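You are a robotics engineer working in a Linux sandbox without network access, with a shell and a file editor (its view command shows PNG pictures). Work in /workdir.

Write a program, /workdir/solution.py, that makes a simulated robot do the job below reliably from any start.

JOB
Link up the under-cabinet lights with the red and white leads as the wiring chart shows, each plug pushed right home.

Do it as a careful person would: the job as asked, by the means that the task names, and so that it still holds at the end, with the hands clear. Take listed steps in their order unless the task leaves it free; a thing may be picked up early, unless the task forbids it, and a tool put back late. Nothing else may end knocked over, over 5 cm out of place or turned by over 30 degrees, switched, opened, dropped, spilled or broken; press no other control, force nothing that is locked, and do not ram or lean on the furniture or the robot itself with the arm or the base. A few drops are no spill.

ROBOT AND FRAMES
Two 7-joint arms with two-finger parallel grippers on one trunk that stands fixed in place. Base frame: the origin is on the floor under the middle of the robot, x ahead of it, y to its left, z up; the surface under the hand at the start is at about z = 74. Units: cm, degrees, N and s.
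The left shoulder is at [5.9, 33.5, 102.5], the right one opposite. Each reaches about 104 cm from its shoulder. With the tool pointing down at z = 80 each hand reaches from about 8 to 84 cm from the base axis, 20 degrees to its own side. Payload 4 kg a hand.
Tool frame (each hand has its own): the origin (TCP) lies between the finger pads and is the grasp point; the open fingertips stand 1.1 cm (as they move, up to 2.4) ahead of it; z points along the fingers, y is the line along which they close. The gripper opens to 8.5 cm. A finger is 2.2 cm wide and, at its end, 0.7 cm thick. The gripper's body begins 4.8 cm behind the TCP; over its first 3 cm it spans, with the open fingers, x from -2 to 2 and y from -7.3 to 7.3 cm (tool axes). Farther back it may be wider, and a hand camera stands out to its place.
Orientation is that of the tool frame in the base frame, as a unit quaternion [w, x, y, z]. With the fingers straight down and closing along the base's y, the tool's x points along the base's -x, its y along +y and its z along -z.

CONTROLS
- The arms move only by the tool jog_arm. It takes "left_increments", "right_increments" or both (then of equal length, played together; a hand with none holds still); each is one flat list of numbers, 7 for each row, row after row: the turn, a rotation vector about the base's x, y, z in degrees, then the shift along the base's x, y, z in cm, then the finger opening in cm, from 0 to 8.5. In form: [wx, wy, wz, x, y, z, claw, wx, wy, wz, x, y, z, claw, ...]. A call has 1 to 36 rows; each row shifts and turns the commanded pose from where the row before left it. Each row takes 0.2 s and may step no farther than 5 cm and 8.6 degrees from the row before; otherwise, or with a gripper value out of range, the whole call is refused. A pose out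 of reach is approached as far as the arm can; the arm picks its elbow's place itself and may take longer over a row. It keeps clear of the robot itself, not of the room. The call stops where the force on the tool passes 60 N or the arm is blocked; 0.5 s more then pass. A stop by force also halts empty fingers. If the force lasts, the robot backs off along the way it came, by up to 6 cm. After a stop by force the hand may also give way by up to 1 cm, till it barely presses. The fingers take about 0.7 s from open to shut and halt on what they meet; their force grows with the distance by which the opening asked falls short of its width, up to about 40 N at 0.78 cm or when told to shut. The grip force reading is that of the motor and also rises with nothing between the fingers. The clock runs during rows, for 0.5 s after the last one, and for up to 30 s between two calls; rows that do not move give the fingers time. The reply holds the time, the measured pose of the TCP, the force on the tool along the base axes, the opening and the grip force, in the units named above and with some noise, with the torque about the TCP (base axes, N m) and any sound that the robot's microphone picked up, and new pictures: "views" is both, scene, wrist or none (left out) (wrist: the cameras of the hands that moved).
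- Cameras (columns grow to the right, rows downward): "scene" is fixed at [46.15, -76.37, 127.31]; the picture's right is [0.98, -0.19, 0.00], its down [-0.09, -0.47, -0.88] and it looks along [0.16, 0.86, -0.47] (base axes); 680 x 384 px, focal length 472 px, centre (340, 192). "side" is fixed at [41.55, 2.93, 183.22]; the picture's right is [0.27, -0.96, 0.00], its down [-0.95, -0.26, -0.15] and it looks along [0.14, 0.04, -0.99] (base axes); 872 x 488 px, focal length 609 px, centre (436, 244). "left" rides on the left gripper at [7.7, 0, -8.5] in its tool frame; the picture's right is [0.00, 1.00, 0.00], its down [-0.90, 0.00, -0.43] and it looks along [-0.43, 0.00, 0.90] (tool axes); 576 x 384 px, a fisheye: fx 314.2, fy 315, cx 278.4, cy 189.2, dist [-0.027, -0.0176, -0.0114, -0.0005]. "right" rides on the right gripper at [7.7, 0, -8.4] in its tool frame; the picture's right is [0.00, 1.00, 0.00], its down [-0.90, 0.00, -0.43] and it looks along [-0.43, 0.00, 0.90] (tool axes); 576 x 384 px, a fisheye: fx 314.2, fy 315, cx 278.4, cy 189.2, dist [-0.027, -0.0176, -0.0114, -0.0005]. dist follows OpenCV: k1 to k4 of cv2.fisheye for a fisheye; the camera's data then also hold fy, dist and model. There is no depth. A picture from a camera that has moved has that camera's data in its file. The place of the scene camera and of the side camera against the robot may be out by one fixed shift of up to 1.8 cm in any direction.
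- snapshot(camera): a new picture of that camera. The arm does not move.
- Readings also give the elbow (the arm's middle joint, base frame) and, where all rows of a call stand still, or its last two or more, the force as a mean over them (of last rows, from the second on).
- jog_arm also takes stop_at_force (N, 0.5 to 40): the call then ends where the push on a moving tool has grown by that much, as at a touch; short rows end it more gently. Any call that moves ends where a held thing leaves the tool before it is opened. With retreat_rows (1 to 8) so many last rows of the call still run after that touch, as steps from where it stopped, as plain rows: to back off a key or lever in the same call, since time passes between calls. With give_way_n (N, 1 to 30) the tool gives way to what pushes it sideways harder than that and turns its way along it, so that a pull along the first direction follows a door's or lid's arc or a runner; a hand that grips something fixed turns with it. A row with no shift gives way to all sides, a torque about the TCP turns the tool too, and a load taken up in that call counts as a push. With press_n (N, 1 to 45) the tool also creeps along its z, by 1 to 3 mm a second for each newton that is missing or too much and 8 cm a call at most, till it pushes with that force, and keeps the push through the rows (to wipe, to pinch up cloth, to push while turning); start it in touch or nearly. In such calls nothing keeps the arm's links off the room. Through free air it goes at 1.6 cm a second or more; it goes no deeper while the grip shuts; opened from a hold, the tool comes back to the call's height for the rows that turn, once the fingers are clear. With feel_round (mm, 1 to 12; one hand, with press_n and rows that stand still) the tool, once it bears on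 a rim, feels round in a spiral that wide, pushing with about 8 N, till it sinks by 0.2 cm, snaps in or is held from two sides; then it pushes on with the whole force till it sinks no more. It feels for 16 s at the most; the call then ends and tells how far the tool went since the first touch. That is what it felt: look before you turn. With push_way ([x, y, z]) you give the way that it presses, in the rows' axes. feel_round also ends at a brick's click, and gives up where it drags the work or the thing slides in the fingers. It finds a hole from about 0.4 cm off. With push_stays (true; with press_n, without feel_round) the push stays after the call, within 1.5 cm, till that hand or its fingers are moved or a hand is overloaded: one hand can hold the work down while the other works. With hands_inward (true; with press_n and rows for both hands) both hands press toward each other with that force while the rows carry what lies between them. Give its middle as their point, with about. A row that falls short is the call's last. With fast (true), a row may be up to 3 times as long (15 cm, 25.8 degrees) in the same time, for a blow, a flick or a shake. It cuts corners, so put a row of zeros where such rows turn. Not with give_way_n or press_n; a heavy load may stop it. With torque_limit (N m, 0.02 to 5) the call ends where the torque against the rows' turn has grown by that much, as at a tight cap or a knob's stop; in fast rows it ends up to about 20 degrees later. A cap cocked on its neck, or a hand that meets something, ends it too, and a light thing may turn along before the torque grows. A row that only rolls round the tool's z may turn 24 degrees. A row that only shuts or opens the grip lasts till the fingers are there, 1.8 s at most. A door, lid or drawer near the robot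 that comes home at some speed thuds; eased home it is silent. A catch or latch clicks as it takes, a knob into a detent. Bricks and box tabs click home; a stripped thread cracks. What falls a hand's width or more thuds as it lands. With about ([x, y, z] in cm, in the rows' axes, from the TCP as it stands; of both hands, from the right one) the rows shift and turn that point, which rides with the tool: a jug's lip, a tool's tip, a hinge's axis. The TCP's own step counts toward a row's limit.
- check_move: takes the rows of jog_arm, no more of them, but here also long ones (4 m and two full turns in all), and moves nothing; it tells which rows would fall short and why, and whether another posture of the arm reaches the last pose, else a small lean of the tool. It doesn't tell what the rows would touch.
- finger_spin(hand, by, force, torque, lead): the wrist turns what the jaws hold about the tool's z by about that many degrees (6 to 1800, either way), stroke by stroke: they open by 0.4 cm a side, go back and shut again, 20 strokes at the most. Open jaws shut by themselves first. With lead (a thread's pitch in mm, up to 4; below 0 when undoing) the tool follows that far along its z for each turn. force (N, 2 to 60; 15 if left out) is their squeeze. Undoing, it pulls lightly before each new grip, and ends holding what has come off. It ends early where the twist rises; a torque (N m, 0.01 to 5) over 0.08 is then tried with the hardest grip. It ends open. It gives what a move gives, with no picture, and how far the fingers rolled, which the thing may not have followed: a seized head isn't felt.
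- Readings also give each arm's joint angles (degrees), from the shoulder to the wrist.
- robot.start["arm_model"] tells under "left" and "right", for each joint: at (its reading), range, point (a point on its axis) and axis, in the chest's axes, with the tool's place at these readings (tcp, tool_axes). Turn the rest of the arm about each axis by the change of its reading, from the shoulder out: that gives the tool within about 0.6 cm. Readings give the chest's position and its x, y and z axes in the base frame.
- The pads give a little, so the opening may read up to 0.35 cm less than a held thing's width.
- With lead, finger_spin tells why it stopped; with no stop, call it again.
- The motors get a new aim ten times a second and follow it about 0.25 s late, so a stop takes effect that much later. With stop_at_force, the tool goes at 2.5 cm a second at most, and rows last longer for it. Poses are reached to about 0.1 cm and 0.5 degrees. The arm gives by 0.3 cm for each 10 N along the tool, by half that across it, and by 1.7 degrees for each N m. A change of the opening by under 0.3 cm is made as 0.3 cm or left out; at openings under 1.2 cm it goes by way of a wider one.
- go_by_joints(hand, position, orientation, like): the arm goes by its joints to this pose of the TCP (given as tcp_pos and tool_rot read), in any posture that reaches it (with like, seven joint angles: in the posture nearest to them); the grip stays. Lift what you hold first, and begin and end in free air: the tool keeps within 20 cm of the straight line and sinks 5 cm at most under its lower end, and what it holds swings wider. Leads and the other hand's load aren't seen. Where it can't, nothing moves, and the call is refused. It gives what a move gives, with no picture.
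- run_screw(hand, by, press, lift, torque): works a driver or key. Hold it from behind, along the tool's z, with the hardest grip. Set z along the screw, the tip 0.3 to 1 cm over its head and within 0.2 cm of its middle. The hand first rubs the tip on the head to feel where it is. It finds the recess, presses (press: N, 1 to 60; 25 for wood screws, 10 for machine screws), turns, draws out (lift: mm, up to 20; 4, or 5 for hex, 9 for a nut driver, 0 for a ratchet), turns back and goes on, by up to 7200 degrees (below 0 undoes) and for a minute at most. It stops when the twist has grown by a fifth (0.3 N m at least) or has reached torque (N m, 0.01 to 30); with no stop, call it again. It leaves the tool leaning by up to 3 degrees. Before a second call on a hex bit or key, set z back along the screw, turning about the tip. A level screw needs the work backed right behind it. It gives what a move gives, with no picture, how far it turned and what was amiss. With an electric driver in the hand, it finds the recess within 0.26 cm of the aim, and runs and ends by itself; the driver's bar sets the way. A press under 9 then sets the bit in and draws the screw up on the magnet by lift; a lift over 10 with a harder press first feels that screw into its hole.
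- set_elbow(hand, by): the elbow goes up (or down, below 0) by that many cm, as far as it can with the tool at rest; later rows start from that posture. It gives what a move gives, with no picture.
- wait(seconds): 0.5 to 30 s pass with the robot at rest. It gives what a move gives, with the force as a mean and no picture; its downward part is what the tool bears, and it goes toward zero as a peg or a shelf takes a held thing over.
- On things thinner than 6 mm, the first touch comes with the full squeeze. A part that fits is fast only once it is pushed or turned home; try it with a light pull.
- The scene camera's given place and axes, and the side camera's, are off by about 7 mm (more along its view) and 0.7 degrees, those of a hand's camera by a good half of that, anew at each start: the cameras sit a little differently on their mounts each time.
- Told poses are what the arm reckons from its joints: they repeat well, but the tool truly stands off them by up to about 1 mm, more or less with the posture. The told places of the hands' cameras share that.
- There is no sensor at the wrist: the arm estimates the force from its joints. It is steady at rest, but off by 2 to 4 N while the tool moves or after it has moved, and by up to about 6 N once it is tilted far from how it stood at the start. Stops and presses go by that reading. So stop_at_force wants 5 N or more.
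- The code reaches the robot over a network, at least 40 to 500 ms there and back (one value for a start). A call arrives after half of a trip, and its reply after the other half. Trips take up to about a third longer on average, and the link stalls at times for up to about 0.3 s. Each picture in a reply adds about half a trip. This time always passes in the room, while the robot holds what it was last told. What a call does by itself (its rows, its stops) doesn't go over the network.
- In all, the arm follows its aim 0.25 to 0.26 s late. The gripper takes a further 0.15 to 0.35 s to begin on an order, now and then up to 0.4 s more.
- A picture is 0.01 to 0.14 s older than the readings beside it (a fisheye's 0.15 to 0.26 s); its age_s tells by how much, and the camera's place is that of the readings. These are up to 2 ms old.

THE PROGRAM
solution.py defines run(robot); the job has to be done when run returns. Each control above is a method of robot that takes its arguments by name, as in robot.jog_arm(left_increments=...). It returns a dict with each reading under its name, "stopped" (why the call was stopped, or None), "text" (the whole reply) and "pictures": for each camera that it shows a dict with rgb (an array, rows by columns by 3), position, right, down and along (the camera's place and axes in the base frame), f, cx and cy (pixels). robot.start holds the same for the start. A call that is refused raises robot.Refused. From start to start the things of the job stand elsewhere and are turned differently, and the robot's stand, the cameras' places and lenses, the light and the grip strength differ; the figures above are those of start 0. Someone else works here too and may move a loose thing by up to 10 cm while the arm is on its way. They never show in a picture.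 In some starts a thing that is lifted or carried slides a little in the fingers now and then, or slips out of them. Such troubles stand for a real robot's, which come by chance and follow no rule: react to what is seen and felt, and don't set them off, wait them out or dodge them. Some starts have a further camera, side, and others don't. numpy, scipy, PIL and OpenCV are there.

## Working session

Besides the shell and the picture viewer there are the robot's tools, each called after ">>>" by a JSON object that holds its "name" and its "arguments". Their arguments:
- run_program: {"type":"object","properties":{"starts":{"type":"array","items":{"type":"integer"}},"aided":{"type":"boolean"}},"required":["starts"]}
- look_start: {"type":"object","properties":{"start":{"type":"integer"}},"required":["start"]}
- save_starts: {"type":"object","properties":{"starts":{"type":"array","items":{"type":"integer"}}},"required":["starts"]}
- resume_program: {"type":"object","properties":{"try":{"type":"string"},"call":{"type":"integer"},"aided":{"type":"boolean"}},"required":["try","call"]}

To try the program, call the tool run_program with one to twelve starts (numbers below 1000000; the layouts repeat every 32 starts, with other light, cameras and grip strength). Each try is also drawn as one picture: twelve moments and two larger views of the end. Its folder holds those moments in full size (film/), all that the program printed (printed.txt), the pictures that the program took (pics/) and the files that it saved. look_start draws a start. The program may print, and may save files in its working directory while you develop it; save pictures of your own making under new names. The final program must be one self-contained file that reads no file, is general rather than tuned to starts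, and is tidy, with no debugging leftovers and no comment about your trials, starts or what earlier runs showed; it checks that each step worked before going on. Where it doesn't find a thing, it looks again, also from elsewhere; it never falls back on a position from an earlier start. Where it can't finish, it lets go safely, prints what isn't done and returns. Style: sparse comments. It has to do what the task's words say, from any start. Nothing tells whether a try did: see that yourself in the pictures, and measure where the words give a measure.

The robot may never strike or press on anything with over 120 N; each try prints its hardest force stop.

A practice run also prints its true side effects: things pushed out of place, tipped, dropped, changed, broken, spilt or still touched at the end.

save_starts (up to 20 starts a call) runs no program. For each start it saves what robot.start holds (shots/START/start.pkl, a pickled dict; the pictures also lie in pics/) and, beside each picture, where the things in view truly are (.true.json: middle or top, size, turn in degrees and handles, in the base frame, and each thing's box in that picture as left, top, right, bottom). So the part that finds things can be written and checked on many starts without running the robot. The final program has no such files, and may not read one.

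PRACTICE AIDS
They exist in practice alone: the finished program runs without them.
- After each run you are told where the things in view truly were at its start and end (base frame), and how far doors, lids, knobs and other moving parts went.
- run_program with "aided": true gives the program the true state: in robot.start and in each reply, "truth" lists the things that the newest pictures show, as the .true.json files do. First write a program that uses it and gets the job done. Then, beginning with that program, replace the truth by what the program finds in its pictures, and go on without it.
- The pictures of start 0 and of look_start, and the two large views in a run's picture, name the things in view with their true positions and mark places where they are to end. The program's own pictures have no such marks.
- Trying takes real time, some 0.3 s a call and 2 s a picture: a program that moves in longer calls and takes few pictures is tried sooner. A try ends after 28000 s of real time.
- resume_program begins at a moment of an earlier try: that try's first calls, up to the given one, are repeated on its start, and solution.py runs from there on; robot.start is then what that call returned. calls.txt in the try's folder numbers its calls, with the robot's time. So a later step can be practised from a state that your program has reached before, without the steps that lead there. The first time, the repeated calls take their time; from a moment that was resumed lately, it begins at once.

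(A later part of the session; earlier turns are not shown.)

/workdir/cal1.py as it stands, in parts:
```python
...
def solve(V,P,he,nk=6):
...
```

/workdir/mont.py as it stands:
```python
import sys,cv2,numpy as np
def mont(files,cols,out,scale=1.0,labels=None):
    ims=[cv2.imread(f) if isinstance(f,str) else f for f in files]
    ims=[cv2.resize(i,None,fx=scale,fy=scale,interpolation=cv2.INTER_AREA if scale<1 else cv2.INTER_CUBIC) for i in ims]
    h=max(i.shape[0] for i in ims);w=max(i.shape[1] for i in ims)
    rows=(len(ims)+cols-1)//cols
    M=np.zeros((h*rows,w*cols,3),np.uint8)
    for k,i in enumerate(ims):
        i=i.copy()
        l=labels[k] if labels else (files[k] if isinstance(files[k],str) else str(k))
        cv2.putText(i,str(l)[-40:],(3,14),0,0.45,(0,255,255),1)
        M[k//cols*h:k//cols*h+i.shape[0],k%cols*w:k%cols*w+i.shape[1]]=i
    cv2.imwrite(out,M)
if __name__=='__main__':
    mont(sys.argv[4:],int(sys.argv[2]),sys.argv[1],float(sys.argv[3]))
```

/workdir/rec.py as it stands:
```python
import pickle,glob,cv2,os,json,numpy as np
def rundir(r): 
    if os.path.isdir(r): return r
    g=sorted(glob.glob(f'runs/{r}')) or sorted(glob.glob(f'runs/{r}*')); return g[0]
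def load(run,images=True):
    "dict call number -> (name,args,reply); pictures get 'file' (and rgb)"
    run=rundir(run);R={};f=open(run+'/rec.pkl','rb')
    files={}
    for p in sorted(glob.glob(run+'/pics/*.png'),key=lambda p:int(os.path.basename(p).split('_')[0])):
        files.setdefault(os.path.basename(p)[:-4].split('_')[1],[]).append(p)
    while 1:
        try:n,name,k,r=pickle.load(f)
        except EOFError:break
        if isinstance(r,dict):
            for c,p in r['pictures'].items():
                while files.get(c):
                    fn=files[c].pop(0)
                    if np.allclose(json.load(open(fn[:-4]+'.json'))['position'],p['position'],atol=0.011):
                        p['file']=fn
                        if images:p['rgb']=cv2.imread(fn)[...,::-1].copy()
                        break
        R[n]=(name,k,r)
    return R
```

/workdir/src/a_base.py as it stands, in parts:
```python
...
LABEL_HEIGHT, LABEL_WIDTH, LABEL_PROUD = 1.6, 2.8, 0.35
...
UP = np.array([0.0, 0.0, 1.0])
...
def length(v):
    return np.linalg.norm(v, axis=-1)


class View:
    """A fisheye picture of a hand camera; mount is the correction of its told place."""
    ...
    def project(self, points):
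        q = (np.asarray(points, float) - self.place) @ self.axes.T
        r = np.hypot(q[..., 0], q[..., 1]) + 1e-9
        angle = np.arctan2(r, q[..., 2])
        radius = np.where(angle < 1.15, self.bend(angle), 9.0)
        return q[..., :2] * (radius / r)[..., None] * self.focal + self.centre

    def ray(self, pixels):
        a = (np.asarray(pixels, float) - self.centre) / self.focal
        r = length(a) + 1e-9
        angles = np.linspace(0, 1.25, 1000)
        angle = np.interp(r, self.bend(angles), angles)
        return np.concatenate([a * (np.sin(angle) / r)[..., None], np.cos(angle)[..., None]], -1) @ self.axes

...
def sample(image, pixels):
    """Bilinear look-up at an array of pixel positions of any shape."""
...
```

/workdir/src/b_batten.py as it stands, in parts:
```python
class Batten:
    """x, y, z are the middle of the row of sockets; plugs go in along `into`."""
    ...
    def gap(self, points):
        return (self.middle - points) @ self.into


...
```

```bash
cd /workdir && cat > t.py <<'E'
import rec,cv2
from mont import mont
fs=[];ls=[]
for st in (0,7,10,12,14,20,22,26,31):
    R=rec.load(f'007_start{st}',False)
    ns=[n for n in range(19,34) if n in R and R[n][2]['pictures']]
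    c=[n for n in ns if next(iter(R[n][2]['pictures'].values()))['position'][0]<50]
    n=c[len(c)//2+1 if st%2 else len(c)//2-1]
    fs.append(next(iter(R[n][2]['pictures'].values()))['file']);ls.append(f'{st}:{n}')
mont(fs,3,'v/a.png',1.0,ls)
E
python t.py
```

```text
(no output)
```

View /workdir/v/a.png

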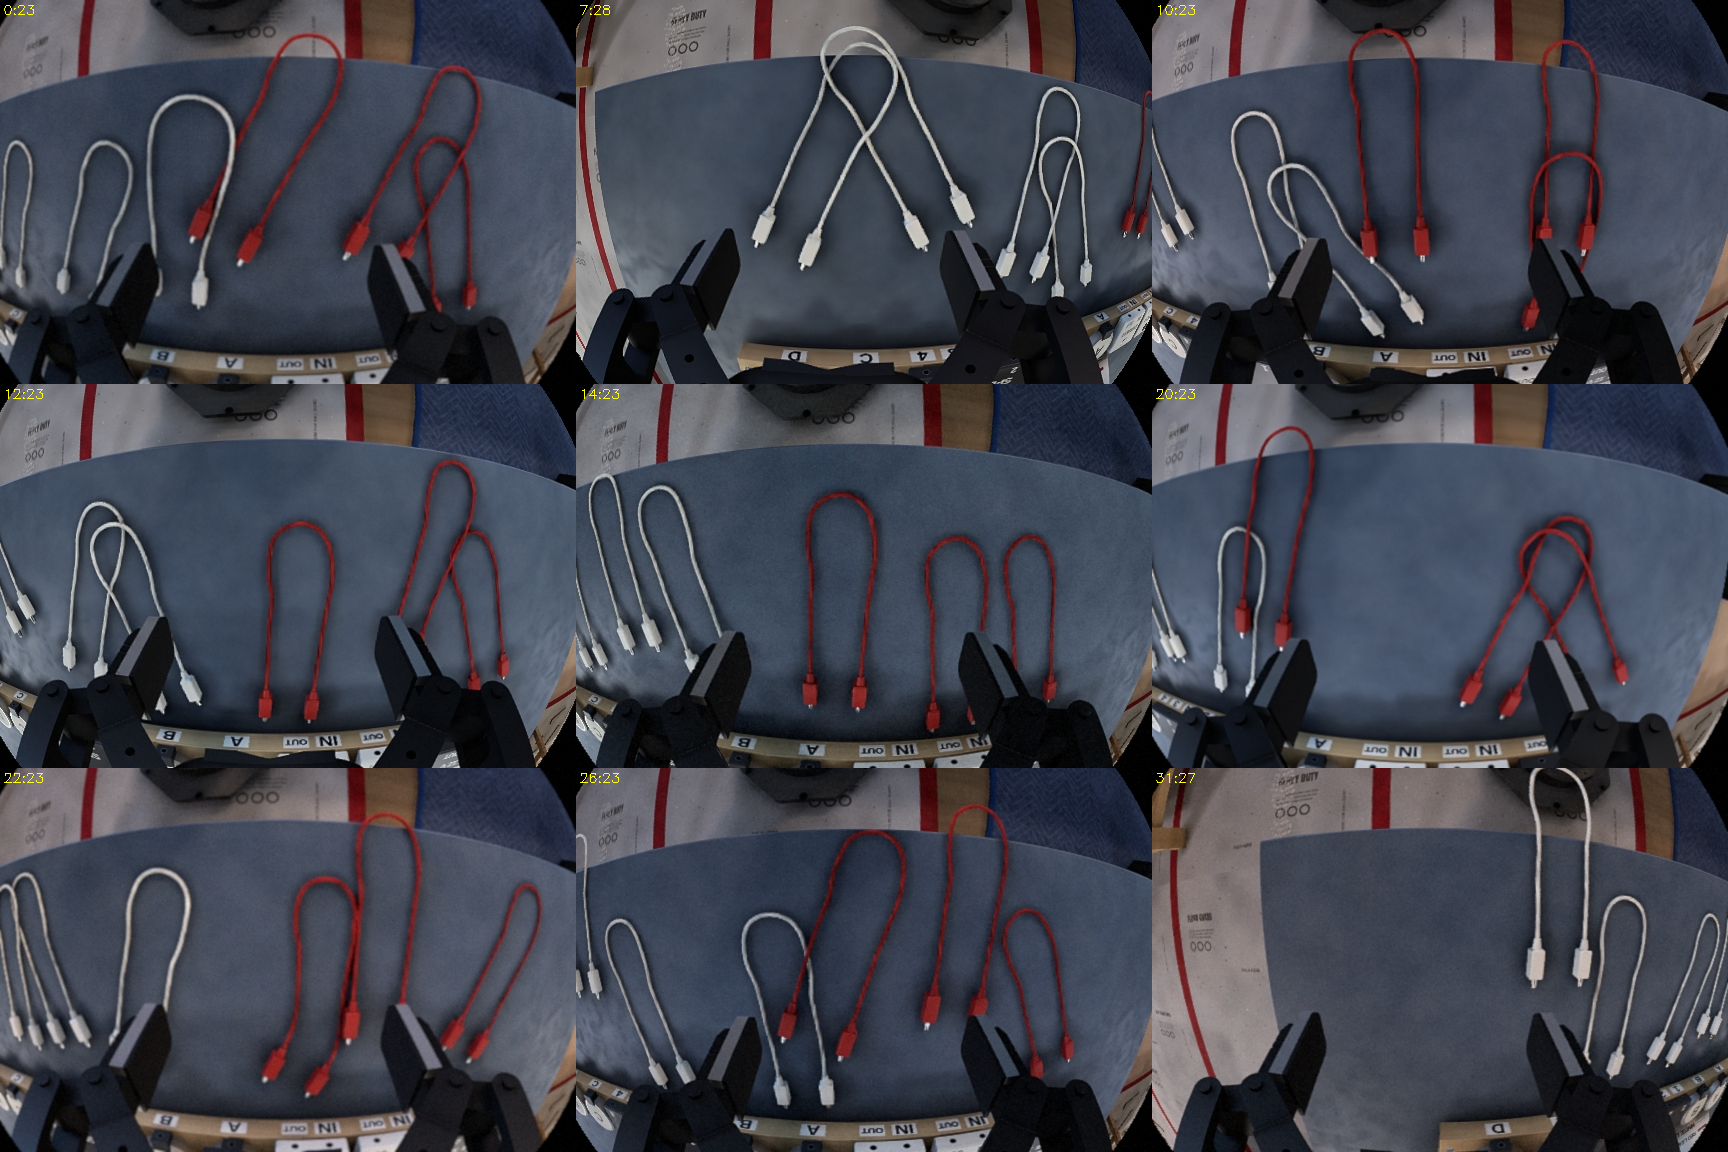

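```bash
cd /workdir && cat > t.py <<'E'
import rec,cv2,pickle,numpy as np
from mont import mont
def pic(st,n):
    R=rec.load(f'007_start{st}',False); p=next(iter(R[n][2]['pictures'].values())); return cv2.imread(p['file'])
a=[pic(7,28)[10:130,230:390],pic(7,28)[200:320,400:560],pic(10,23)[140:260,340:500],pic(14,23)[200:320,0:160],pic(0,23)[130:250,150:310],pic(22,23)[180:300,0:160]]
mont([cv2.resize(x,None,fx=3.5,fy=3.5,interpolation=cv2.INTER_NEAREST) for x in a],3,'v/a.png',1.0,list('abcdef'))
np.set_printoptions(linewidth=250)
for im,row,c0,c1 in ((pic(7,28),205,370,405),(pic(7,28),150,325,375),(pic(7,28),45,240,275),(pic(10,23),240,205,235),(pic(10,23),120,190,215),(pic(14,23),268,0,36)):
    print(im[row,c0:c1,::-1].T)
E
python t.py
```

```text
[[ 41  40  38  34  31  25  44 174 202 205 201 197 198 198 199 198 197 196 195 195 197 198 201 199  71  26  32  38  39  40  43  46  47  50  52]
 [ 48  46  45  41  36  30  47 177 205 207 202 196 197 196 196 196 195 194 193 193 195 195 199 198  71  30  36  43  44  47  49  52  55  57  60]
 [ 59  57  55  50  45  38  52 177 202 203 197 190 190 188 188 188 186 186 186 186 187 187 193 194  72  34  43  52  53  55  58  62  64  67  70]]
[[ 61  60  59  58  58  59  59  60  61  62  61  60  61  61  61  61  60  61  61  60  60  60  60  58  56  52  47  44  42  41  34  29 112 173 187 192 180 106  34  38  42  45  47  50  53  55  58  59  60  62]
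 [ 69  68  68  67  67  68  68  70  70  70  69  69  70  70  69  70  69  70  69  69  69  68  67  66  64  60  55  52  49  47  40  35 117 175 187 191 179 107  38  44  49  53  54  58  63  64  67  67  69  70]
 [ 81  81  80  79  79  81  81  83  82  82  82  82  83  82  82  83  82  83  82  81  81  81  80  78  76  71  66  62  59  57  49  42 121 176 183 185 175 107  42  52  57  61  63  67  72  75  78  79  80  82]]
[[125 126 125 125 124 121 124 151 165 164 167 150 138 131 131 133 134 134 134 134 133 134 135 135 133 133 133 133 133 131 131 131 139 154 176]
 [119 120 119 119 119 118 125 156 170 167 167 147 134 128 128 130 130 129 129 129 128 130 129 129 128 127 128 128 128 127 128 130 138 154 178]
 [118 119 118 118 118 120 129 160 172 164 162 143 131 126 128 130 131 131 131 130 129 130 130 130 129 128 129 129 129 128 130 133 141 156 178]]
[[ 11  13  17  40  82 131 132 129 129 130 133 132 131 130 129 127 121 105  83  64  44  25  17  20  20  23  24  24  29  32]
 [ 13  14   9  15  31  56  45  39  37  37  40  39  37  36  36  34  34  27  17  16  16  15  19  24  25  26  28  28  32  36]
 [ 19  20  15  20  34  58  45  38  37  38  39  39  36  36  35  34  33  26  17  17  20  23  28  34  35  37  38  38  43  48]]
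[[55 56 55 53 52 55 53 54 51 49 47 46 48 60 74 85 84 65 38 31 32 34 36 37 41]
 [65 64 64 62 62 64 63 62 59 58 55 53 49 44 32 22 17 15 14 28 36 41 43 44 47]
 [84 83 83 80 78 81 80 79 74 71 70 68 63 55 38 25 18 18 20 38 47 52 54 57 61]]
[[102 101 109 198 199 194 158 150 150 142 133 133  43  22  31  32  42 128 205 201 199 176 163 151 148 149 140 140  56  21  31  36  43  55  61  71]
 [113 109 118 204 204 200 162 153 154 143 132 132  44  22  33  38  49 132 209 203 204 180 165 153 154 153 141 140  59  26  37  46  53  65  72  82]
 [127 122 129 209 206 199 161 151 148 141 133 133  46  28  41  43  51 134 210 205 203 177 163 149 150 148 138 138  60  33  46  54  64  76  84  93]]
```

View /workdir/v/a.png

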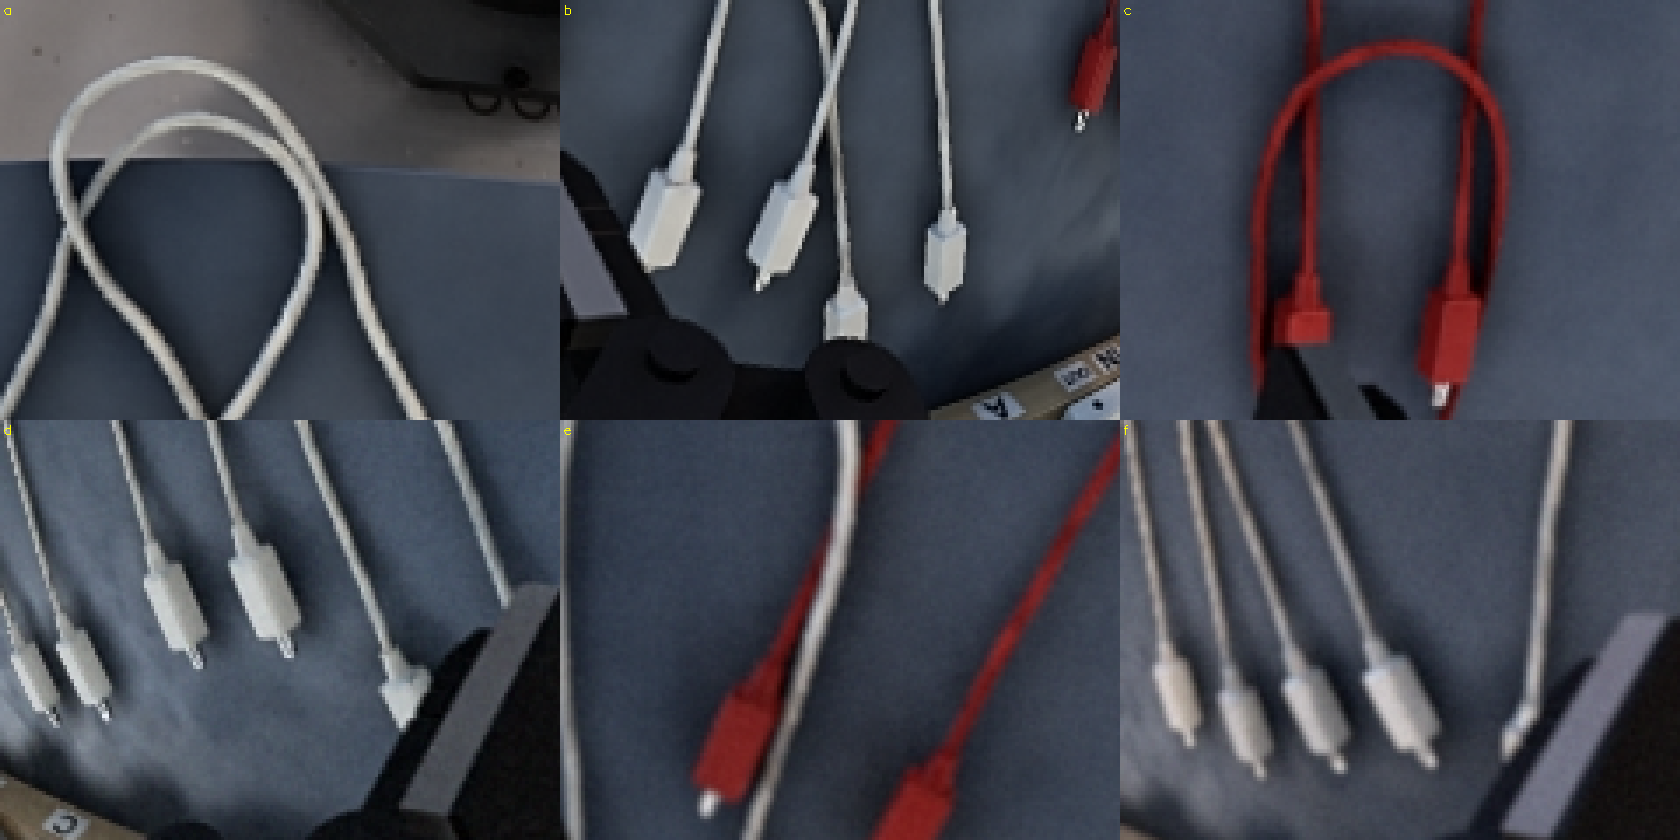

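```bash
cd /workdir && cat > src/c_sight.py <<'E'


def fingertip(opening):
    """How far the fingertips stand ahead of the TCP."""
    return float(np.interp(opening, [1.3, 2.8, 4.5, 6.5, 8.5], [2.42, 2.35, 2.18, 1.78, 1.07]))


def box_points(low, high, counts):
    return np.array(list(itertools.product(*(np.linspace(a, b, n) for a, b, n in zip(low, high, counts)))))


class Outline:
    """The leads in one picture: how deep each pixel lies within one, which are red, and which tell anything."""

    def __init__(self, view, batten, tcp, axes, opening):
        self.view = view
        fine = cv2.resize(view.rgb, None, fx=2, fy=2, interpolation=cv2.INTER_CUBIC).astype(np.float32)
        r, g, _ = np.moveaxis(cv2.GaussianBlur(fine, (0, 0), 0.8), -1, 0)
        ground = cv2.medianBlur(np.ascontiguousarray(view.rgb[::2, ::2, 0]), 31)
        ground = cv2.resize(ground, r.shape[::-1]).astype(np.float32)
        brightest = max(np.percentile(g, 99.8), 170.0)
        red = r - 1.45 * g > 8
        lead = red | (r > ground + np.maximum(0.27 * (brightest - ground), 14))
        known = self.open_to_table(batten, tcp, axes, opening)
        inside = cv2.distanceTransform((lead | ~known).astype(np.uint8), cv2.DIST_L2, 5)
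        outside = cv2.distanceTransform((~lead & known).astype(np.uint8), cv2.DIST_L2, 5)
        depth = np.where(inside > 0, inside - 0.5, 0.5 - outside) / (2 * view.focal[0])
        self.maps = np.dstack([depth, known, red, lead & ~red]).astype(np.float32)

    def open_to_table(self, batten, tcp, axes, opening):
        view = self.view
        pixels = np.dstack(np.meshgrid(*(np.arange(n) for n in view.size))).astype(float)
        rays = view.ray(pixels)
        fall = np.maximum(-rays[..., 2:], 1e-3)
        hit = view.place + rays * (view.place[2] - batten.table) / fall
        known = (view.inside(pixels) & (batten.gap(hit) > LABEL_PROUD + 0.3) & (fall[..., 0] > 0.45)).astype(np.uint8)
        half, tip = opening / 2, fingertip(opening)
        parts = (((-1.25, half - 0.15, tip - 4.2), (1.25, half + 1.1, tip + 0.15)),
                 ((-1.25, half - 0.15, tip - 5.0), (1.25, half + 1.7, tip - 2.2)),
                 ((-2.1, half - 1.0, -8.0), (2.1, half + 3.6, tip - 4.0)),
                 ((-3.9, 0.0, -9.0), (3.9, 4.0, -6.3)))
        for side in (1, -1):
            for low, high in parts:
                corners = view.project(tcp + (box_points(low, high, (3, 3, 3)) * [1, side, 1]) @ axes.T)
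                corners = corners[length(corners - view.centre) < 450]
                if len(corners) > 2:
                    cv2.fillConvexPoly(known, cv2.convexHull(corners.astype(np.int32)), 0)
        return cv2.resize(known, None, fx=2, fy=2, interpolation=cv2.INTER_NEAREST) > 0

    def read(self, points):
        """At each point: its depth within a lead in cm (below 0 outside), whether that is known, red, white."""
        values = sample(self.maps, self.view.project(points) * 2 + 0.5)
        return values[..., 0] * length(points - self.view.place), values[..., 1] > 0.99, values[..., 2], values[..., 3]
E
cat > dev.py <<'E'
import rec,time,pickle,sys
from mont import mont
def src(*names):
    import glob
    return ''.join(open(glob.glob(f'src/{n}_*.py')[0]).read() for n in names)
E
cat > t.py <<'E'
from dev import *
exec(src('a','b','c'))
cal=pickle.load(open('v/cal007.pkl','rb'))
def qmat(q): return Rotation.from_quat([q[1], q[2], q[3], q[0]]).as_matrix()
ims=[]
for st,n in ((7,28),(14,23),(10,22),(22,24)):
    R=rec.load(f'007_start{st}');r=R[n][2];h,p=next(iter(r['pictures'].items()))
    v=View(p,h,cal[st][1][h]);t=time.time()
    o=Outline(v,Batten(*cal[st][0]),np.array(r[h+'_tcp_pos']),qmat(r[h+'_tool_rot']),8.5);print(time.time()-t)
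    im=cv2.resize(v.rgb,None,fx=2,fy=2)[...,::-1].copy().astype(float)
    k=o.maps[...,1]>0
    im[~k]=im[~k]*0.9+[0,50,0]
    im[k&(o.maps[...,2]>0)]=(0,0,255);im[k&(o.maps[...,3]>0)]=(255,255,255)
    ims.append(im.clip(0,255).astype(np.uint8))
mont(ims,2,'v/a.png',0.8,list('abcd'))
E
python t.py
```

```text
0.12316679954528809
0.08788800239562988
0.05422401428222656
0.05582451820373535
```

View /workdir/v/a.png

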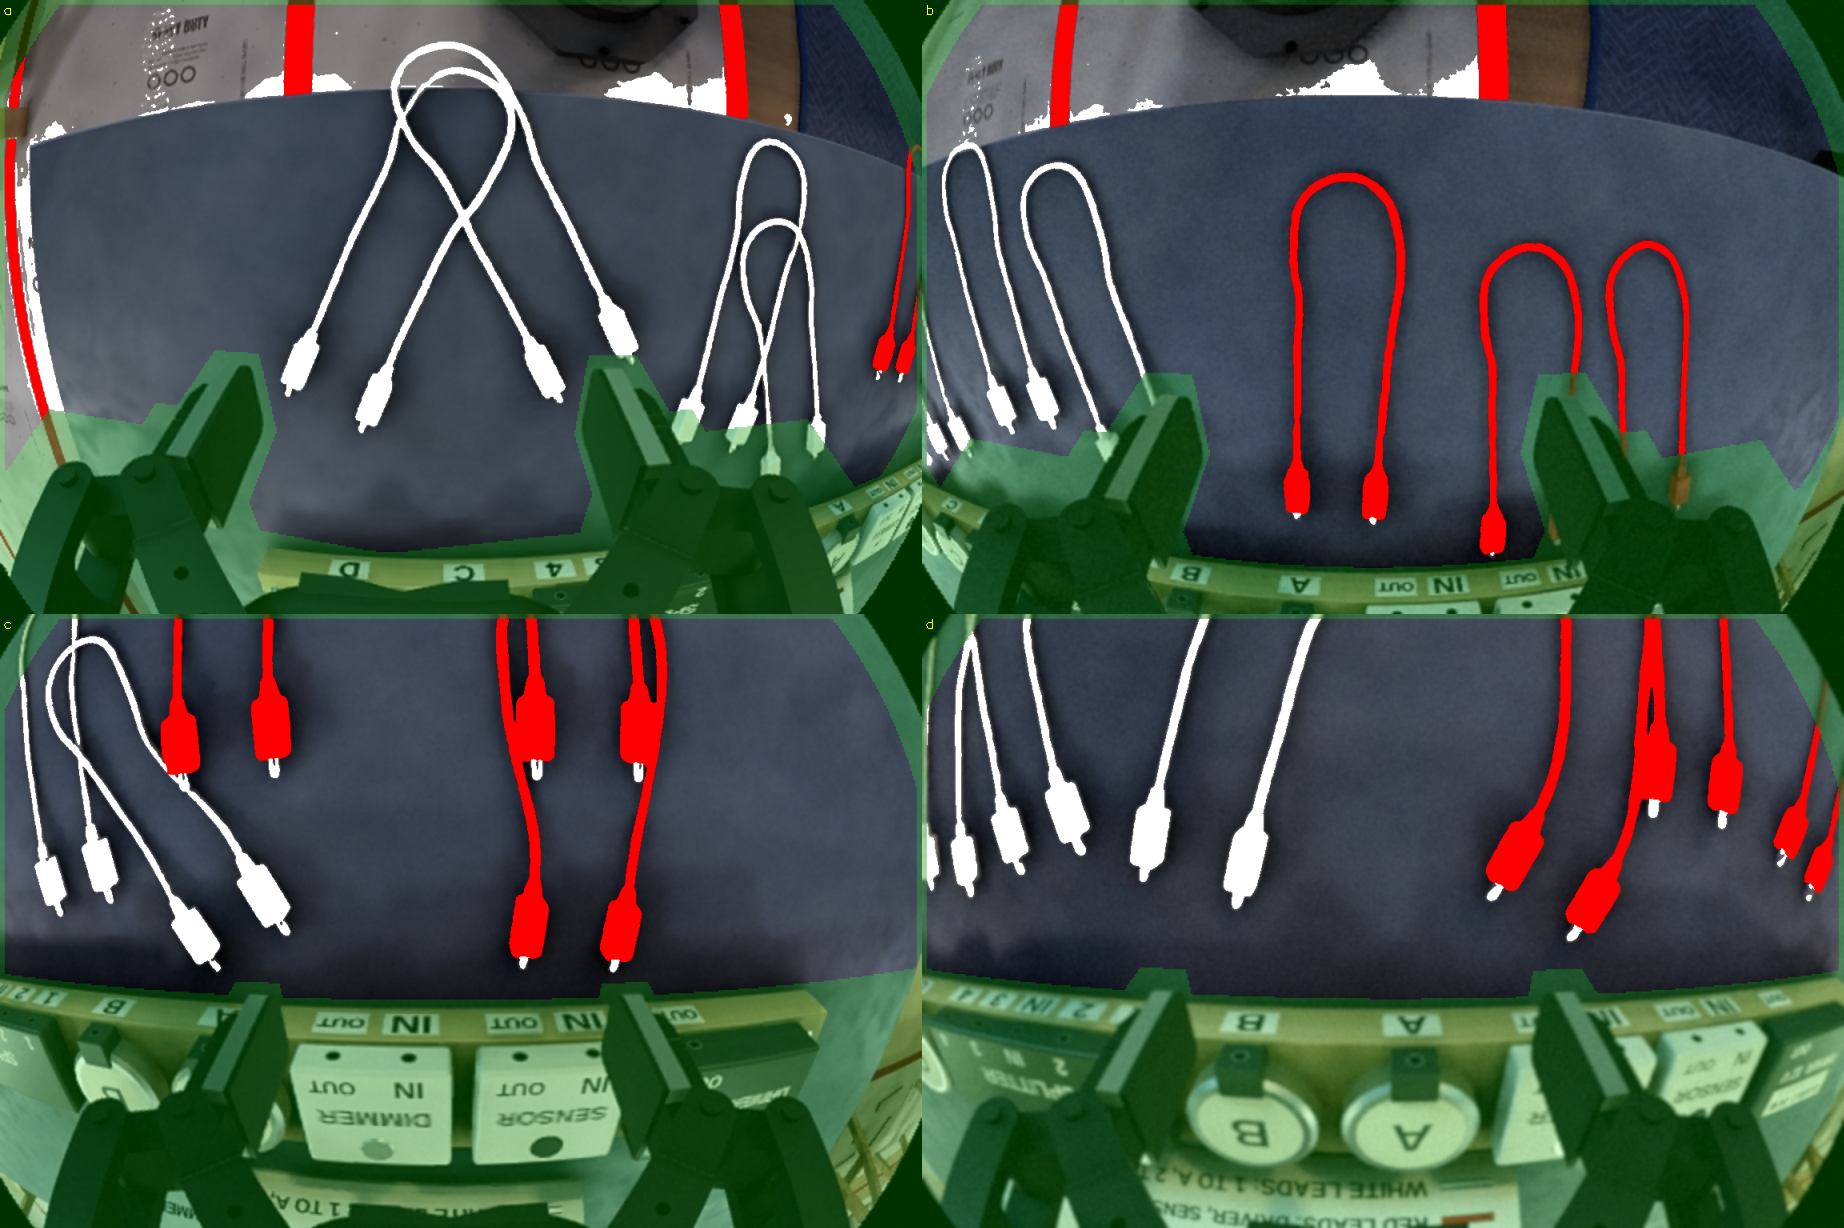

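```bash
cd /workdir && python - <<'E'
s=open('src/c_sight.py').read()
s=s.replace("((-2.1, half - 1.0, -8.0), (2.1, half + 3.6, tip - 4.0)),","((-1.7, half - 1.0, -8.0), (1.7, half + 3.3, tip - 4.3)),")
open('src/c_sight.py','w').write(s)
E
cat > src/d_leads.py <<'E'


PLUG_LENGTH, PLUG_WIDTH, BARREL, RELIEF = 2.6, 1.3, 1.0, 1.0
CORD_LENGTH, CORD_RADIUS, CORD_STEP = 37.0, 0.19, 0.5
# Balls that fill a plug and the start of its cord: x towards the barrel, y, z, radius.
PLUG_BALLS = np.array([(x, 0, 0, 0.65) for x in (-0.65, 0, 0.65)]
                      + [(x, y, z, 0.15) for x in (-1.15, 0, 1.15) for y in (-0.5, 0.5) for z in (-0.5, 0.5)]
                      + [(-1.5, 0, 0, 0.38), (-1.85, 0, 0, 0.34), (-2.2, 0, 0, 0.28), (-2.6, 0, 0, 0.14), (-3.1, 0, 0, 0.03)])


class Plug:
    """centre and axes of the body (x points to the barrel); socket is its name once the plug is in."""

    def __init__(self, colour, centre, axes, socket=None):
        self.colour, self.centre, self.axes, self.socket = colour, centre, axes, socket
        self.mate, self.cord, self.trust = None, None, 0.0

    @property
    def way(self):
        return self.axes[:, 0]

    @property
    def yaw(self):
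        return np.degrees(np.arctan2(self.way[1], self.way[0]))

    @property
    def tail(self):
        return self.centre - (PLUG_LENGTH / 2 + RELIEF) * self.way

    def distance(self, points):
        """From the body's surface, below 0 inside."""
        q = np.abs((points - self.centre) @ self.axes) - np.array([PLUG_LENGTH, PLUG_WIDTH, PLUG_WIDTH]) / 2
        return length(np.maximum(q, 0)) + np.minimum(q.max(-1), 0)


def plug_axes(poses):
    angles = poses[..., 3:].reshape(-1, 3)
    return Rotation.from_euler('ZYX', angles).as_matrix().reshape(poses.shape[:-1] + (3, 3))


class Sight:
    """What several outlines of the same moment agree on."""

    def __init__(self, outlines, batten):
        self.outlines, self.batten = outlines, batten

    def read(self, points):
        return [np.stack(part, -1) for part in zip(*(outline.read(points) for outline in self.outlines))]

    def solid(self, points, depth=0.0, views=2):
        """Those of the points that lie so deep within a lead in every picture that shows them."""
        seen = np.zeros(len(points), int)
        for outline in self.outlines:
            if len(points):
                deep, known, _, _ = outline.read(points)
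                keep = ~known | (deep > depth)
                points, seen = points[keep], (seen + known)[keep]
        return points[seen >= views]

    def shortfall(self, poses, slack):
        """By how much each ball of a plug at these poses (x, y, z, yaw, pitch, roll) sticks out in each picture."""
        balls = poses[..., None, :3] + np.einsum('...ij,kj->...ki', plug_axes(poses), PLUG_BALLS[:, :3])
        deep, known, _, _ = self.read(balls)
        short = np.clip(PLUG_BALLS[:, 3:] + slack - deep, 0, 0.8) * known
        return (short / np.sqrt(np.maximum(known.sum(-1, keepdims=True), 1))).reshape(poses.shape[:-1] + (-1,))

    def fit(self, poses):
        def residuals(p):
            lifted = p[..., 2:3] - self.batten.table - PLUG_WIDTH / 2
            rest = np.concatenate([np.where(lifted < 0, 1.0, 0.08) * np.tanh(lifted), 0.15 * np.sin(p[..., 4:])], -1)
            return np.concatenate([self.shortfall(p, 0.12), rest], -1)

        nudge = 0.04 * np.eye(6)
        for damping in np.geomspace(0.3, 0.03, 10):
            r = residuals(poses)
            slope = (residuals(poses[:, None] + nudge) - residuals(poses[:, None] - nudge)) / 0.08
            normal = slope @ slope.transpose(0, 2, 1) + damping * np.eye(6)
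            poses = poses - np.clip(np.linalg.solve(normal, slope @ r[..., None])[..., 0], -0.25, 0.25)
        return poses, (self.shortfall(poses, 0.0) ** 2).sum(-1)

    def plugs(self, low, high, seated=()):
        """The loose plugs between two corners, the best fitting first."""
        grid = np.stack(np.meshgrid(*(np.arange(a, b, 0.3) for a, b in zip(low, high)), indexing='ij'), -1)
        cores = self.solid(grid.reshape(-1, 3), 0.42, 3)
        for plug in seated:
            cores = cores[plug.distance(cores) > 0.4]
        if not len(cores):
            return []
        turns = [(yaw, pitch, 0) for yaw in np.radians(np.arange(0, 360, 15)) for pitch in (0, -0.5, 0.5)]
        poses = np.concatenate(np.broadcast_arrays(cores[:, None], np.array(turns)[None]), -1)
        costs = np.concatenate([(self.shortfall(part, 0.0) ** 2).sum(-1) for part in np.array_split(poses, len(poses) // 100 + 1)])
        poses, costs = poses.reshape(-1, 6), costs.ravel()
        seeds = []
        while len(seeds) < 120 and costs.min() < 1.0:
            seeds.append(poses[costs.argmin()])
            costs[(length(poses[:, :3] - seeds[-1][:3]) < 0.8) & (np.cos(poses[:, 3] - seeds[-1][3]) > 0.3)] = np.inf
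        if not seeds:
            return []
        poses, costs = self.fit(np.array(seeds))
        found = []
        for pose, cost in sorted(zip(poses, costs), key=lambda pair: pair[1]):
            plug = Plug(None, pose[:3], plug_axes(pose))
            plug.cost = cost
            spine = plug.centre + np.linspace(-0.9, 0.9, 5)[:, None] * plug.way
            if cost < 0.25 and all(other.distance(spine).min() > 0.15 for other in (*found, *seated)):
                _, known, red, white = self.read(spine)
                plug.colour = 'red' if (red * known).sum() > (white * known).sum() else 'white'
                found.append(plug)
        return found

    def cord_cost(self, points, colour):
        deep, known, red, white = self.read(points)
        miss = np.minimum((np.maximum(CORD_RADIUS - deep, 0) / 0.15) ** 2, 4) + 1.5 * (white if colour == 'red' else red)
        sunk = np.clip(self.batten.table + 0.1 - points[..., 2], 0, 0.5)
        return ((miss * known).sum(-1) + 0.8) / (known.sum(-1) + 0.4) + sunk

    def trace(self, start, ends, others):
        """Follow the cord from a plug. For each of the ends that it may lead to: the cost and the path."""
        ring = lambda n, r: [(r * np.cos(a), r * np.sin(a)) for a in np.arange(n) * 2 * np.pi / n]
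        bends = np.array([(0, 0)] + ring(6, 0.11) + ring(8, 0.25) + [(0.42, 0), (-0.42, 0)])
        points, ways, costs = start.tail[None], -start.way[None], np.zeros(1)
        history, best = [], {}
        for step in range(1, int((CORD_LENGTH + 3) / CORD_STEP)):
            side = np.cross(UP, ways) + [1e-6, 0, 0]
            side /= length(side)[:, None]
            ways = ways[:, None] + bends[:, :1] * side[:, None] + bends[:, 1:] * np.cross(ways, side)[:, None]
            ways = (ways / length(ways)[..., None]).reshape(-1, 3)
            parents = np.repeat(np.arange(len(points)), len(bends))
            points = points[parents] + CORD_STEP * ways
            costs = (costs[:, None] + 8 * (bends ** 2).sum(1)).ravel() + self.cord_cost(points, start.colour)
            for plug in others:
                near = length(points - plug.centre) < 1.6
                costs[near] += 3 * (plug.distance(points[near]) < 0)
            keep = np.argsort(costs)
            keep = keep[costs[keep] < costs[keep[0]] + 25]
            keep = keep[few_per_cell(np.c_[points[keep] / 0.1, ways[keep] / 0.15], 1)]
            keep = keep[few_per_cell(np.c_[points[keep] / 0.5, ways[keep] / 0.8], 4)][:250]
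            points, ways, costs = points[keep], ways[keep], costs[keep]
            history.append((points, parents[keep]))
            for end in ends:
                ahead = (end.tail - points) @ end.way
                off = length(end.tail - points - ahead[:, None] * end.way)
                slip = step * CORD_STEP + ahead - CORD_LENGTH
                total = costs + (off / 0.15) ** 2 + 8 * length(ways - end.way) ** 2 + np.minimum((slip / 0.7) ** 2, 20)
                total[(np.abs(ahead) > CORD_STEP) | (off > 0.6)] = np.inf
                if total.min() < best.get(end, (np.inf,))[0]:
                    index, path = total.argmin(), []
                    for earlier, parent in history[::-1]:
                        path.append(earlier[index])
                        index = parent[index]
                    best[end] = total.min(), np.array([start.tail] + path[::-1]), slip[total.argmin()]
        return best


def few_per_cell(coordinates, count):
    """Indices, in order, of the first count rows in each cell of the unit grid."""
    keys = np.floor(coordinates).astype(np.int64) @ (1021 ** np.arange(coordinates.shape[1], dtype=np.int64))
    order = np.argsort(keys, kind='stable')
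    rank = np.arange(len(keys)) - np.searchsorted(keys[order], keys[order])
    return np.sort(order[rank < count])
E
cat >> dev.py <<'E'
import json,numpy as np,cv2
from scipy.spatial.transform import Rotation
def qmat(q): return Rotation.from_quat([q[1], q[2], q[3], q[0]]).as_matrix()
E
cat > t.py <<'E'
from dev import *
exec(src('a','b','c','d'))
cal=pickle.load(open('v/cal007.pkl','rb'))
for st in map(int,sys.argv[1:]):
    R=rec.load(f'007_start{st}');b=Batten(*cal[st][0]);O=[]
    for n in range(19,33):
        r=R[n][2]
        if r['pictures']:
            h,p=next(iter(r['pictures'].items()))
            O.append(Outline(View(p,h,cal[st][1][h]),b,np.array(r[h+'_tcp_pos']),qmat(r[h+'_tool_rot']),8.5))
    S=Sight(O,b);t=time.time()
    P=S.plugs((42,b.middle[1]-50,b.table+0.65),(72,b.middle[1]+50,b.table+6));P.sort(key=lambda p:-p.centre[1])
    print(st,len(P),time.time()-t)
    for i,p in enumerate(P):
        t=time.time()
        T=S.trace(p,[q for q in P if q.colour==p.colour and q is not p],P)
        print(i,p.colour,np.round(p.centre-[0,0,b.table],2),np.round(Rotation.from_matrix(p.axes).as_euler('ZYX',degrees=True)),round(p.cost,3),[(P.index(q),round(float(v[0]),1),round(float(v[2]),1)) for q,v in sorted(T.items(),key=lambda kv:kv[1][0])],round(time.time()-t,1))
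E
python t.py 7 10; python - <<'E'
import json,glob
for s in (7,10):
    f=sorted(glob.glob(f'/workdir/shots/{s}/pics/*scene*.true.json'))[0]
    d=json.load(open(f)); d=d if isinstance(d,list) else d.get('things',d)
    print(str(d[0])[:400]); print(sorted([(t.get('middle') or t.get('top'),t.get('turn')) for t in d if 'plug' in t.get('name','')],key=lambda t:-t[0][1]))
E
```

```text
7 14 1.0503811836242676
0 red [61.05 34.33  0.64] [-12.   3.   3.] 0.033 [(1, 27.9, -1.3)] 0.6
1 red [60.12 29.62  0.63] [-10.  -1.  -2.] 0.007 [(0, 26.6, -1.3)] 0.6
2 red [61.59 21.21  0.6 ] [-15.  -2.  -4.] 0.017 [(3, 24.8, -1.5)] 0.6
3 red [60.33 16.55  0.63] [-14.  -0.  -3.] 0.007 [(2, 23.7, -1.5)] 0.6
4 red [58.15  9.12  0.62] [-10.   1.  -3.] 0.015 [(5, 25.2, -1.3)] 0.6
5 red [57.49  4.39  0.63] [-10.   0.  -8.] 0.021 [(4, 26.5, -1.3)] 0.6
6 white [64.09 -2.71  0.77] [17. -0. -5.] 0.094 [(7, 31.8, -1.1), (9, 41.2, 2.1), (8, 46.4, -6.4)] 0.6
7 white [66.47 -6.98  0.72] [19.  2.  2.] 0.049 [(6, 30.3, -1.2)] 0.6
8 white [ 61.84 -11.62   0.76] [-6.  0. -4.] 0.06 [(9, 29.6, -1.3), (6, 43.3, -6.4)] 0.6
9 white [ 61.05 -16.31   0.74] [-11.   0.   2.] 0.062 [(8, 30.8, -1.2), (6, 39.8, 2.0)] 0.6
10 white [ 54.99 -22.08   0.67] [28. -1.  3.] 0.046 [(11, 33.6, -1.3), (13, 47.3, -2.5)] 0.6
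11 white [ 57.35 -26.26   0.66] [28. -4. -2.] 0.046 [(10, 33.5, -1.2)] 0.6
12 white [ 59.23 -35.99   0.73] [-23.  -4.  -0.] 0.136 [(13, 40.4, -1.0)] 0.6
13 white [ 57.05 -40.19   0.67] [-30.   2.  -1.] 0.074 [(12, 38.0, -1.2), (10, 47.3, -2.5)] 0.6
10 14 1.114041805267334
0 red [67.64 30.51  0.7 ] [-2.  0. -1.] 0.022 [(2, 24.7, -1.2), (3, 39.2, -11.2), (1, 58.8, -27.2)] 0.6
1 red [57.85 30.48  0.6 ] [  3.   4. -12.] 0.004 [(3, 23.9, -1.3), (2, 37.1, -11.7)] 0.6
2 red [67.35 25.74  0.74] [-3.  2. -4.] 0.004 [(0, 26.0, -1.3), (1, 37.9, -11.5), (3, 56.2, -26.7)] 0.6
3 red [58.04 25.55  0.64] [  0.   3. -13.] 0.002 [(1, 25.1, -1.4), (0, 41.2, -11.4)] 0.6
4 red [57.8  14.    0.68] [ 1.  1. -4.] 0.016 [(6, 25.6, -1.4)] 0.6
5 white [65.77 13.    0.76] [27. -3.  2.] 0.075 [(7, 37.8, -1.2), (8, 51.2, -7.3)] 0.6
6 red [58.07  9.2   0.68] [ 2. -3. -3.] 0.023 [(4, 26.1, -1.4)] 0.6
7 white [67.92  8.67  0.82] [29.  1. -7.] 0.103 [(5, 39.5, -1.1)] 0.6
8 white [63.76  2.91  0.81] [10.  4. -5.] 0.107 [(9, 38.4, 0.1), (5, 52.9, -7.2)] 0.6
9 white [64.5  -1.86  0.8 ] [13.  5. -7.] 0.191 [(8, 38.1, -1.1)] 0.6
10 white [ 57.15 -14.33   0.71] [29.  0. -5.] 0.064 [(11, 31.4, -1.3), (12, 45.5, -11.3)] 0.6
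11 white [ 59.31 -18.56   0.76] [25. -2.  4.] 0.056 [(10, 31.0, -1.2)] 0.6
12 white [ 50.93 -25.06   0.73] [19. -1. -3.] 0.042 [(10, 44.0, -11.2)] 0.6
13 white [ 52.28 -29.63   0.71] [ 14.  -3. -10.] 0.052 [] 0.6
{'name': 'link lead', 'centre': [49.9, 34.2, 74.2], 'corners': [[42.9, 33.3, 74.2], [58.2, 30.1, 74.6], [59.1, 34.9, 74.6], [43.6, 37.2, 74.2]], 'top_z': 74.6, 'box': [212, 196, 269, 213]}Traceback (most recent call last):
  File "<stdin>", line 5, in <module>
  File "<stdin>", line 5, in <lambda>
TypeError: 'NoneType' object is not subscriptable
```

```bash
cd /workdir && sed -i 's/CORD_LENGTH, CORD_RADIUS, CORD_STEP = 37.0/CORD_LENGTH, CORD_RADIUS, CORD_STEP = 35.7/' src/d_leads.py && cat >> dev.py <<'E'
import itertools,glob
def draw(o,plugs=(),paths=(),mask=True,scale=2,pts=()):
    "picture of an outline with plugs and paths"
    v=o.view;im=cv2.resize(v.rgb,None,fx=scale,fy=scale,interpolation=cv2.INTER_CUBIC)[...,::-1].copy()
    P=lambda x:np.round(((v.project(x)+0.5)*scale-0.5)*8).astype(np.int32)
    if mask:
        m=cv2.resize(o.maps[...,0],im.shape[1::-1])>0
        e=m&~(cv2.erode(m.astype(np.uint8),np.ones((3,3)))>0);im[e]=(255,200,0)
    for k,path in enumerate(paths):
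        cv2.polylines(im,[P(path)],False,[(0,255,0),(255,0,255),(0,255,255),(255,255,0),(0,128,255),(255,100,100),(150,255,150)][k%7],1,cv2.LINE_AA,3)
    for i,p in enumerate(plugs):
        c=np.array(list(itertools.product((-1.3,1.3),(-.65,.65),(-.65,.65))));q=P(p.centre+c@p.axes.T)
        if np.abs(q).max()>2e4: continue
        for a in range(8):
            for bit in (1,2,4):
                if not a&bit: cv2.line(im,tuple(q[a].tolist()),tuple(q[a|bit].tolist()),(0,200,0),1,cv2.LINE_AA,3)
        t=P(p.centre+2.8*p.way)//8;cv2.putText(im,str(i),(int(t[0])-5,int(t[1])+8),0,0.5,(0,255,255),1)
    for q in (P(np.array(pts))//8 if len(pts) else ()): cv2.circle(im,(int(q[0]),int(q[1])),1,(255,0,255),-1)
    return im
def crop(im,o,pt,size,scale):
    c=((o.view.project(pt)+0.5)*scale).astype(int);im=cv2.copyMakeBorder(im,size,size,size,size,0)
    c=np.clip(c,0,np.array(im.shape[1::-1])-2*size);return im[c[1]:c[1]+2*size,c[0]:c[0]+2*size]
def truth(st):
    T={}
    for f in glob.glob(f'shots/{st%32}/pics/*.true.json'):
        d=json.load(open(f));d=d if isinstance(d,list) else d.get('things',d)
        for t in d:
            if 'plug' in t['name']: T[tuple(t['centre'])]=t
    return T
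def sight007(st,G):
    cal=pickle.load(open('v/cal007.pkl','rb'));R=rec.load(f'007_start{st}');b=G['Batten'](*cal[st][0]);O=[]
    for n in range(19,33):
        r=R[n][2]
        if r['pictures']:
            h,p=next(iter(r['pictures'].items()))
            O.append(G['Outline'](G['View'](p,h,cal[st][1][h]),b,np.array(r[h+'_tcp_pos']),qmat(r[h+'_tool_rot']),8.5))
    return G['Sight'](O,b),b
E
cat > t.py <<'E'
from dev import *
exec(src('a','b','c','d'))
S,b=sight007(10,globals())
P=S.plugs((42,b.middle[1]-50,b.table+0.65),(72,b.middle[1]+50,b.table+6));P.sort(key=lambda p:-p.centre[1])
T=np.array(list(truth(10)))
for p in P:
    d=p.centre-T[length(T-p.centre).argmin()];print(p.colour,np.round(d,2))
ims=[]
for i in (9,1):
  os_=[o for o in S.outlines if o.read(P[i].centre[None])[1][0]]
  for o in os_[:6]: ims.append(crop(draw(o,P,scale=5),o,P[i].centre,150,5))
mont(ims,6,'v/a.png',1,['']*len(ims))
E
python t.py
```

```text
red [-0.16  0.01  0.07]
red [-0.15  0.08 -0.03]
red [-0.15  0.04  0.11]
red [-0.16 -0.05  0.01]
red [-0.2   0.    0.05]
white [-0.13 -0.    0.13]
red [-0.13 -0.    0.05]
white [-0.18 -0.03  0.19]
white [-0.14  0.01  0.18]
white [-0.2   0.04  0.17]
white [ -7.55 -12.43   0.08]
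white [ -5.39 -16.66   0.13]
white [-13.77 -23.16   0.1 ]
white [-12.42 -27.73   0.08]
```

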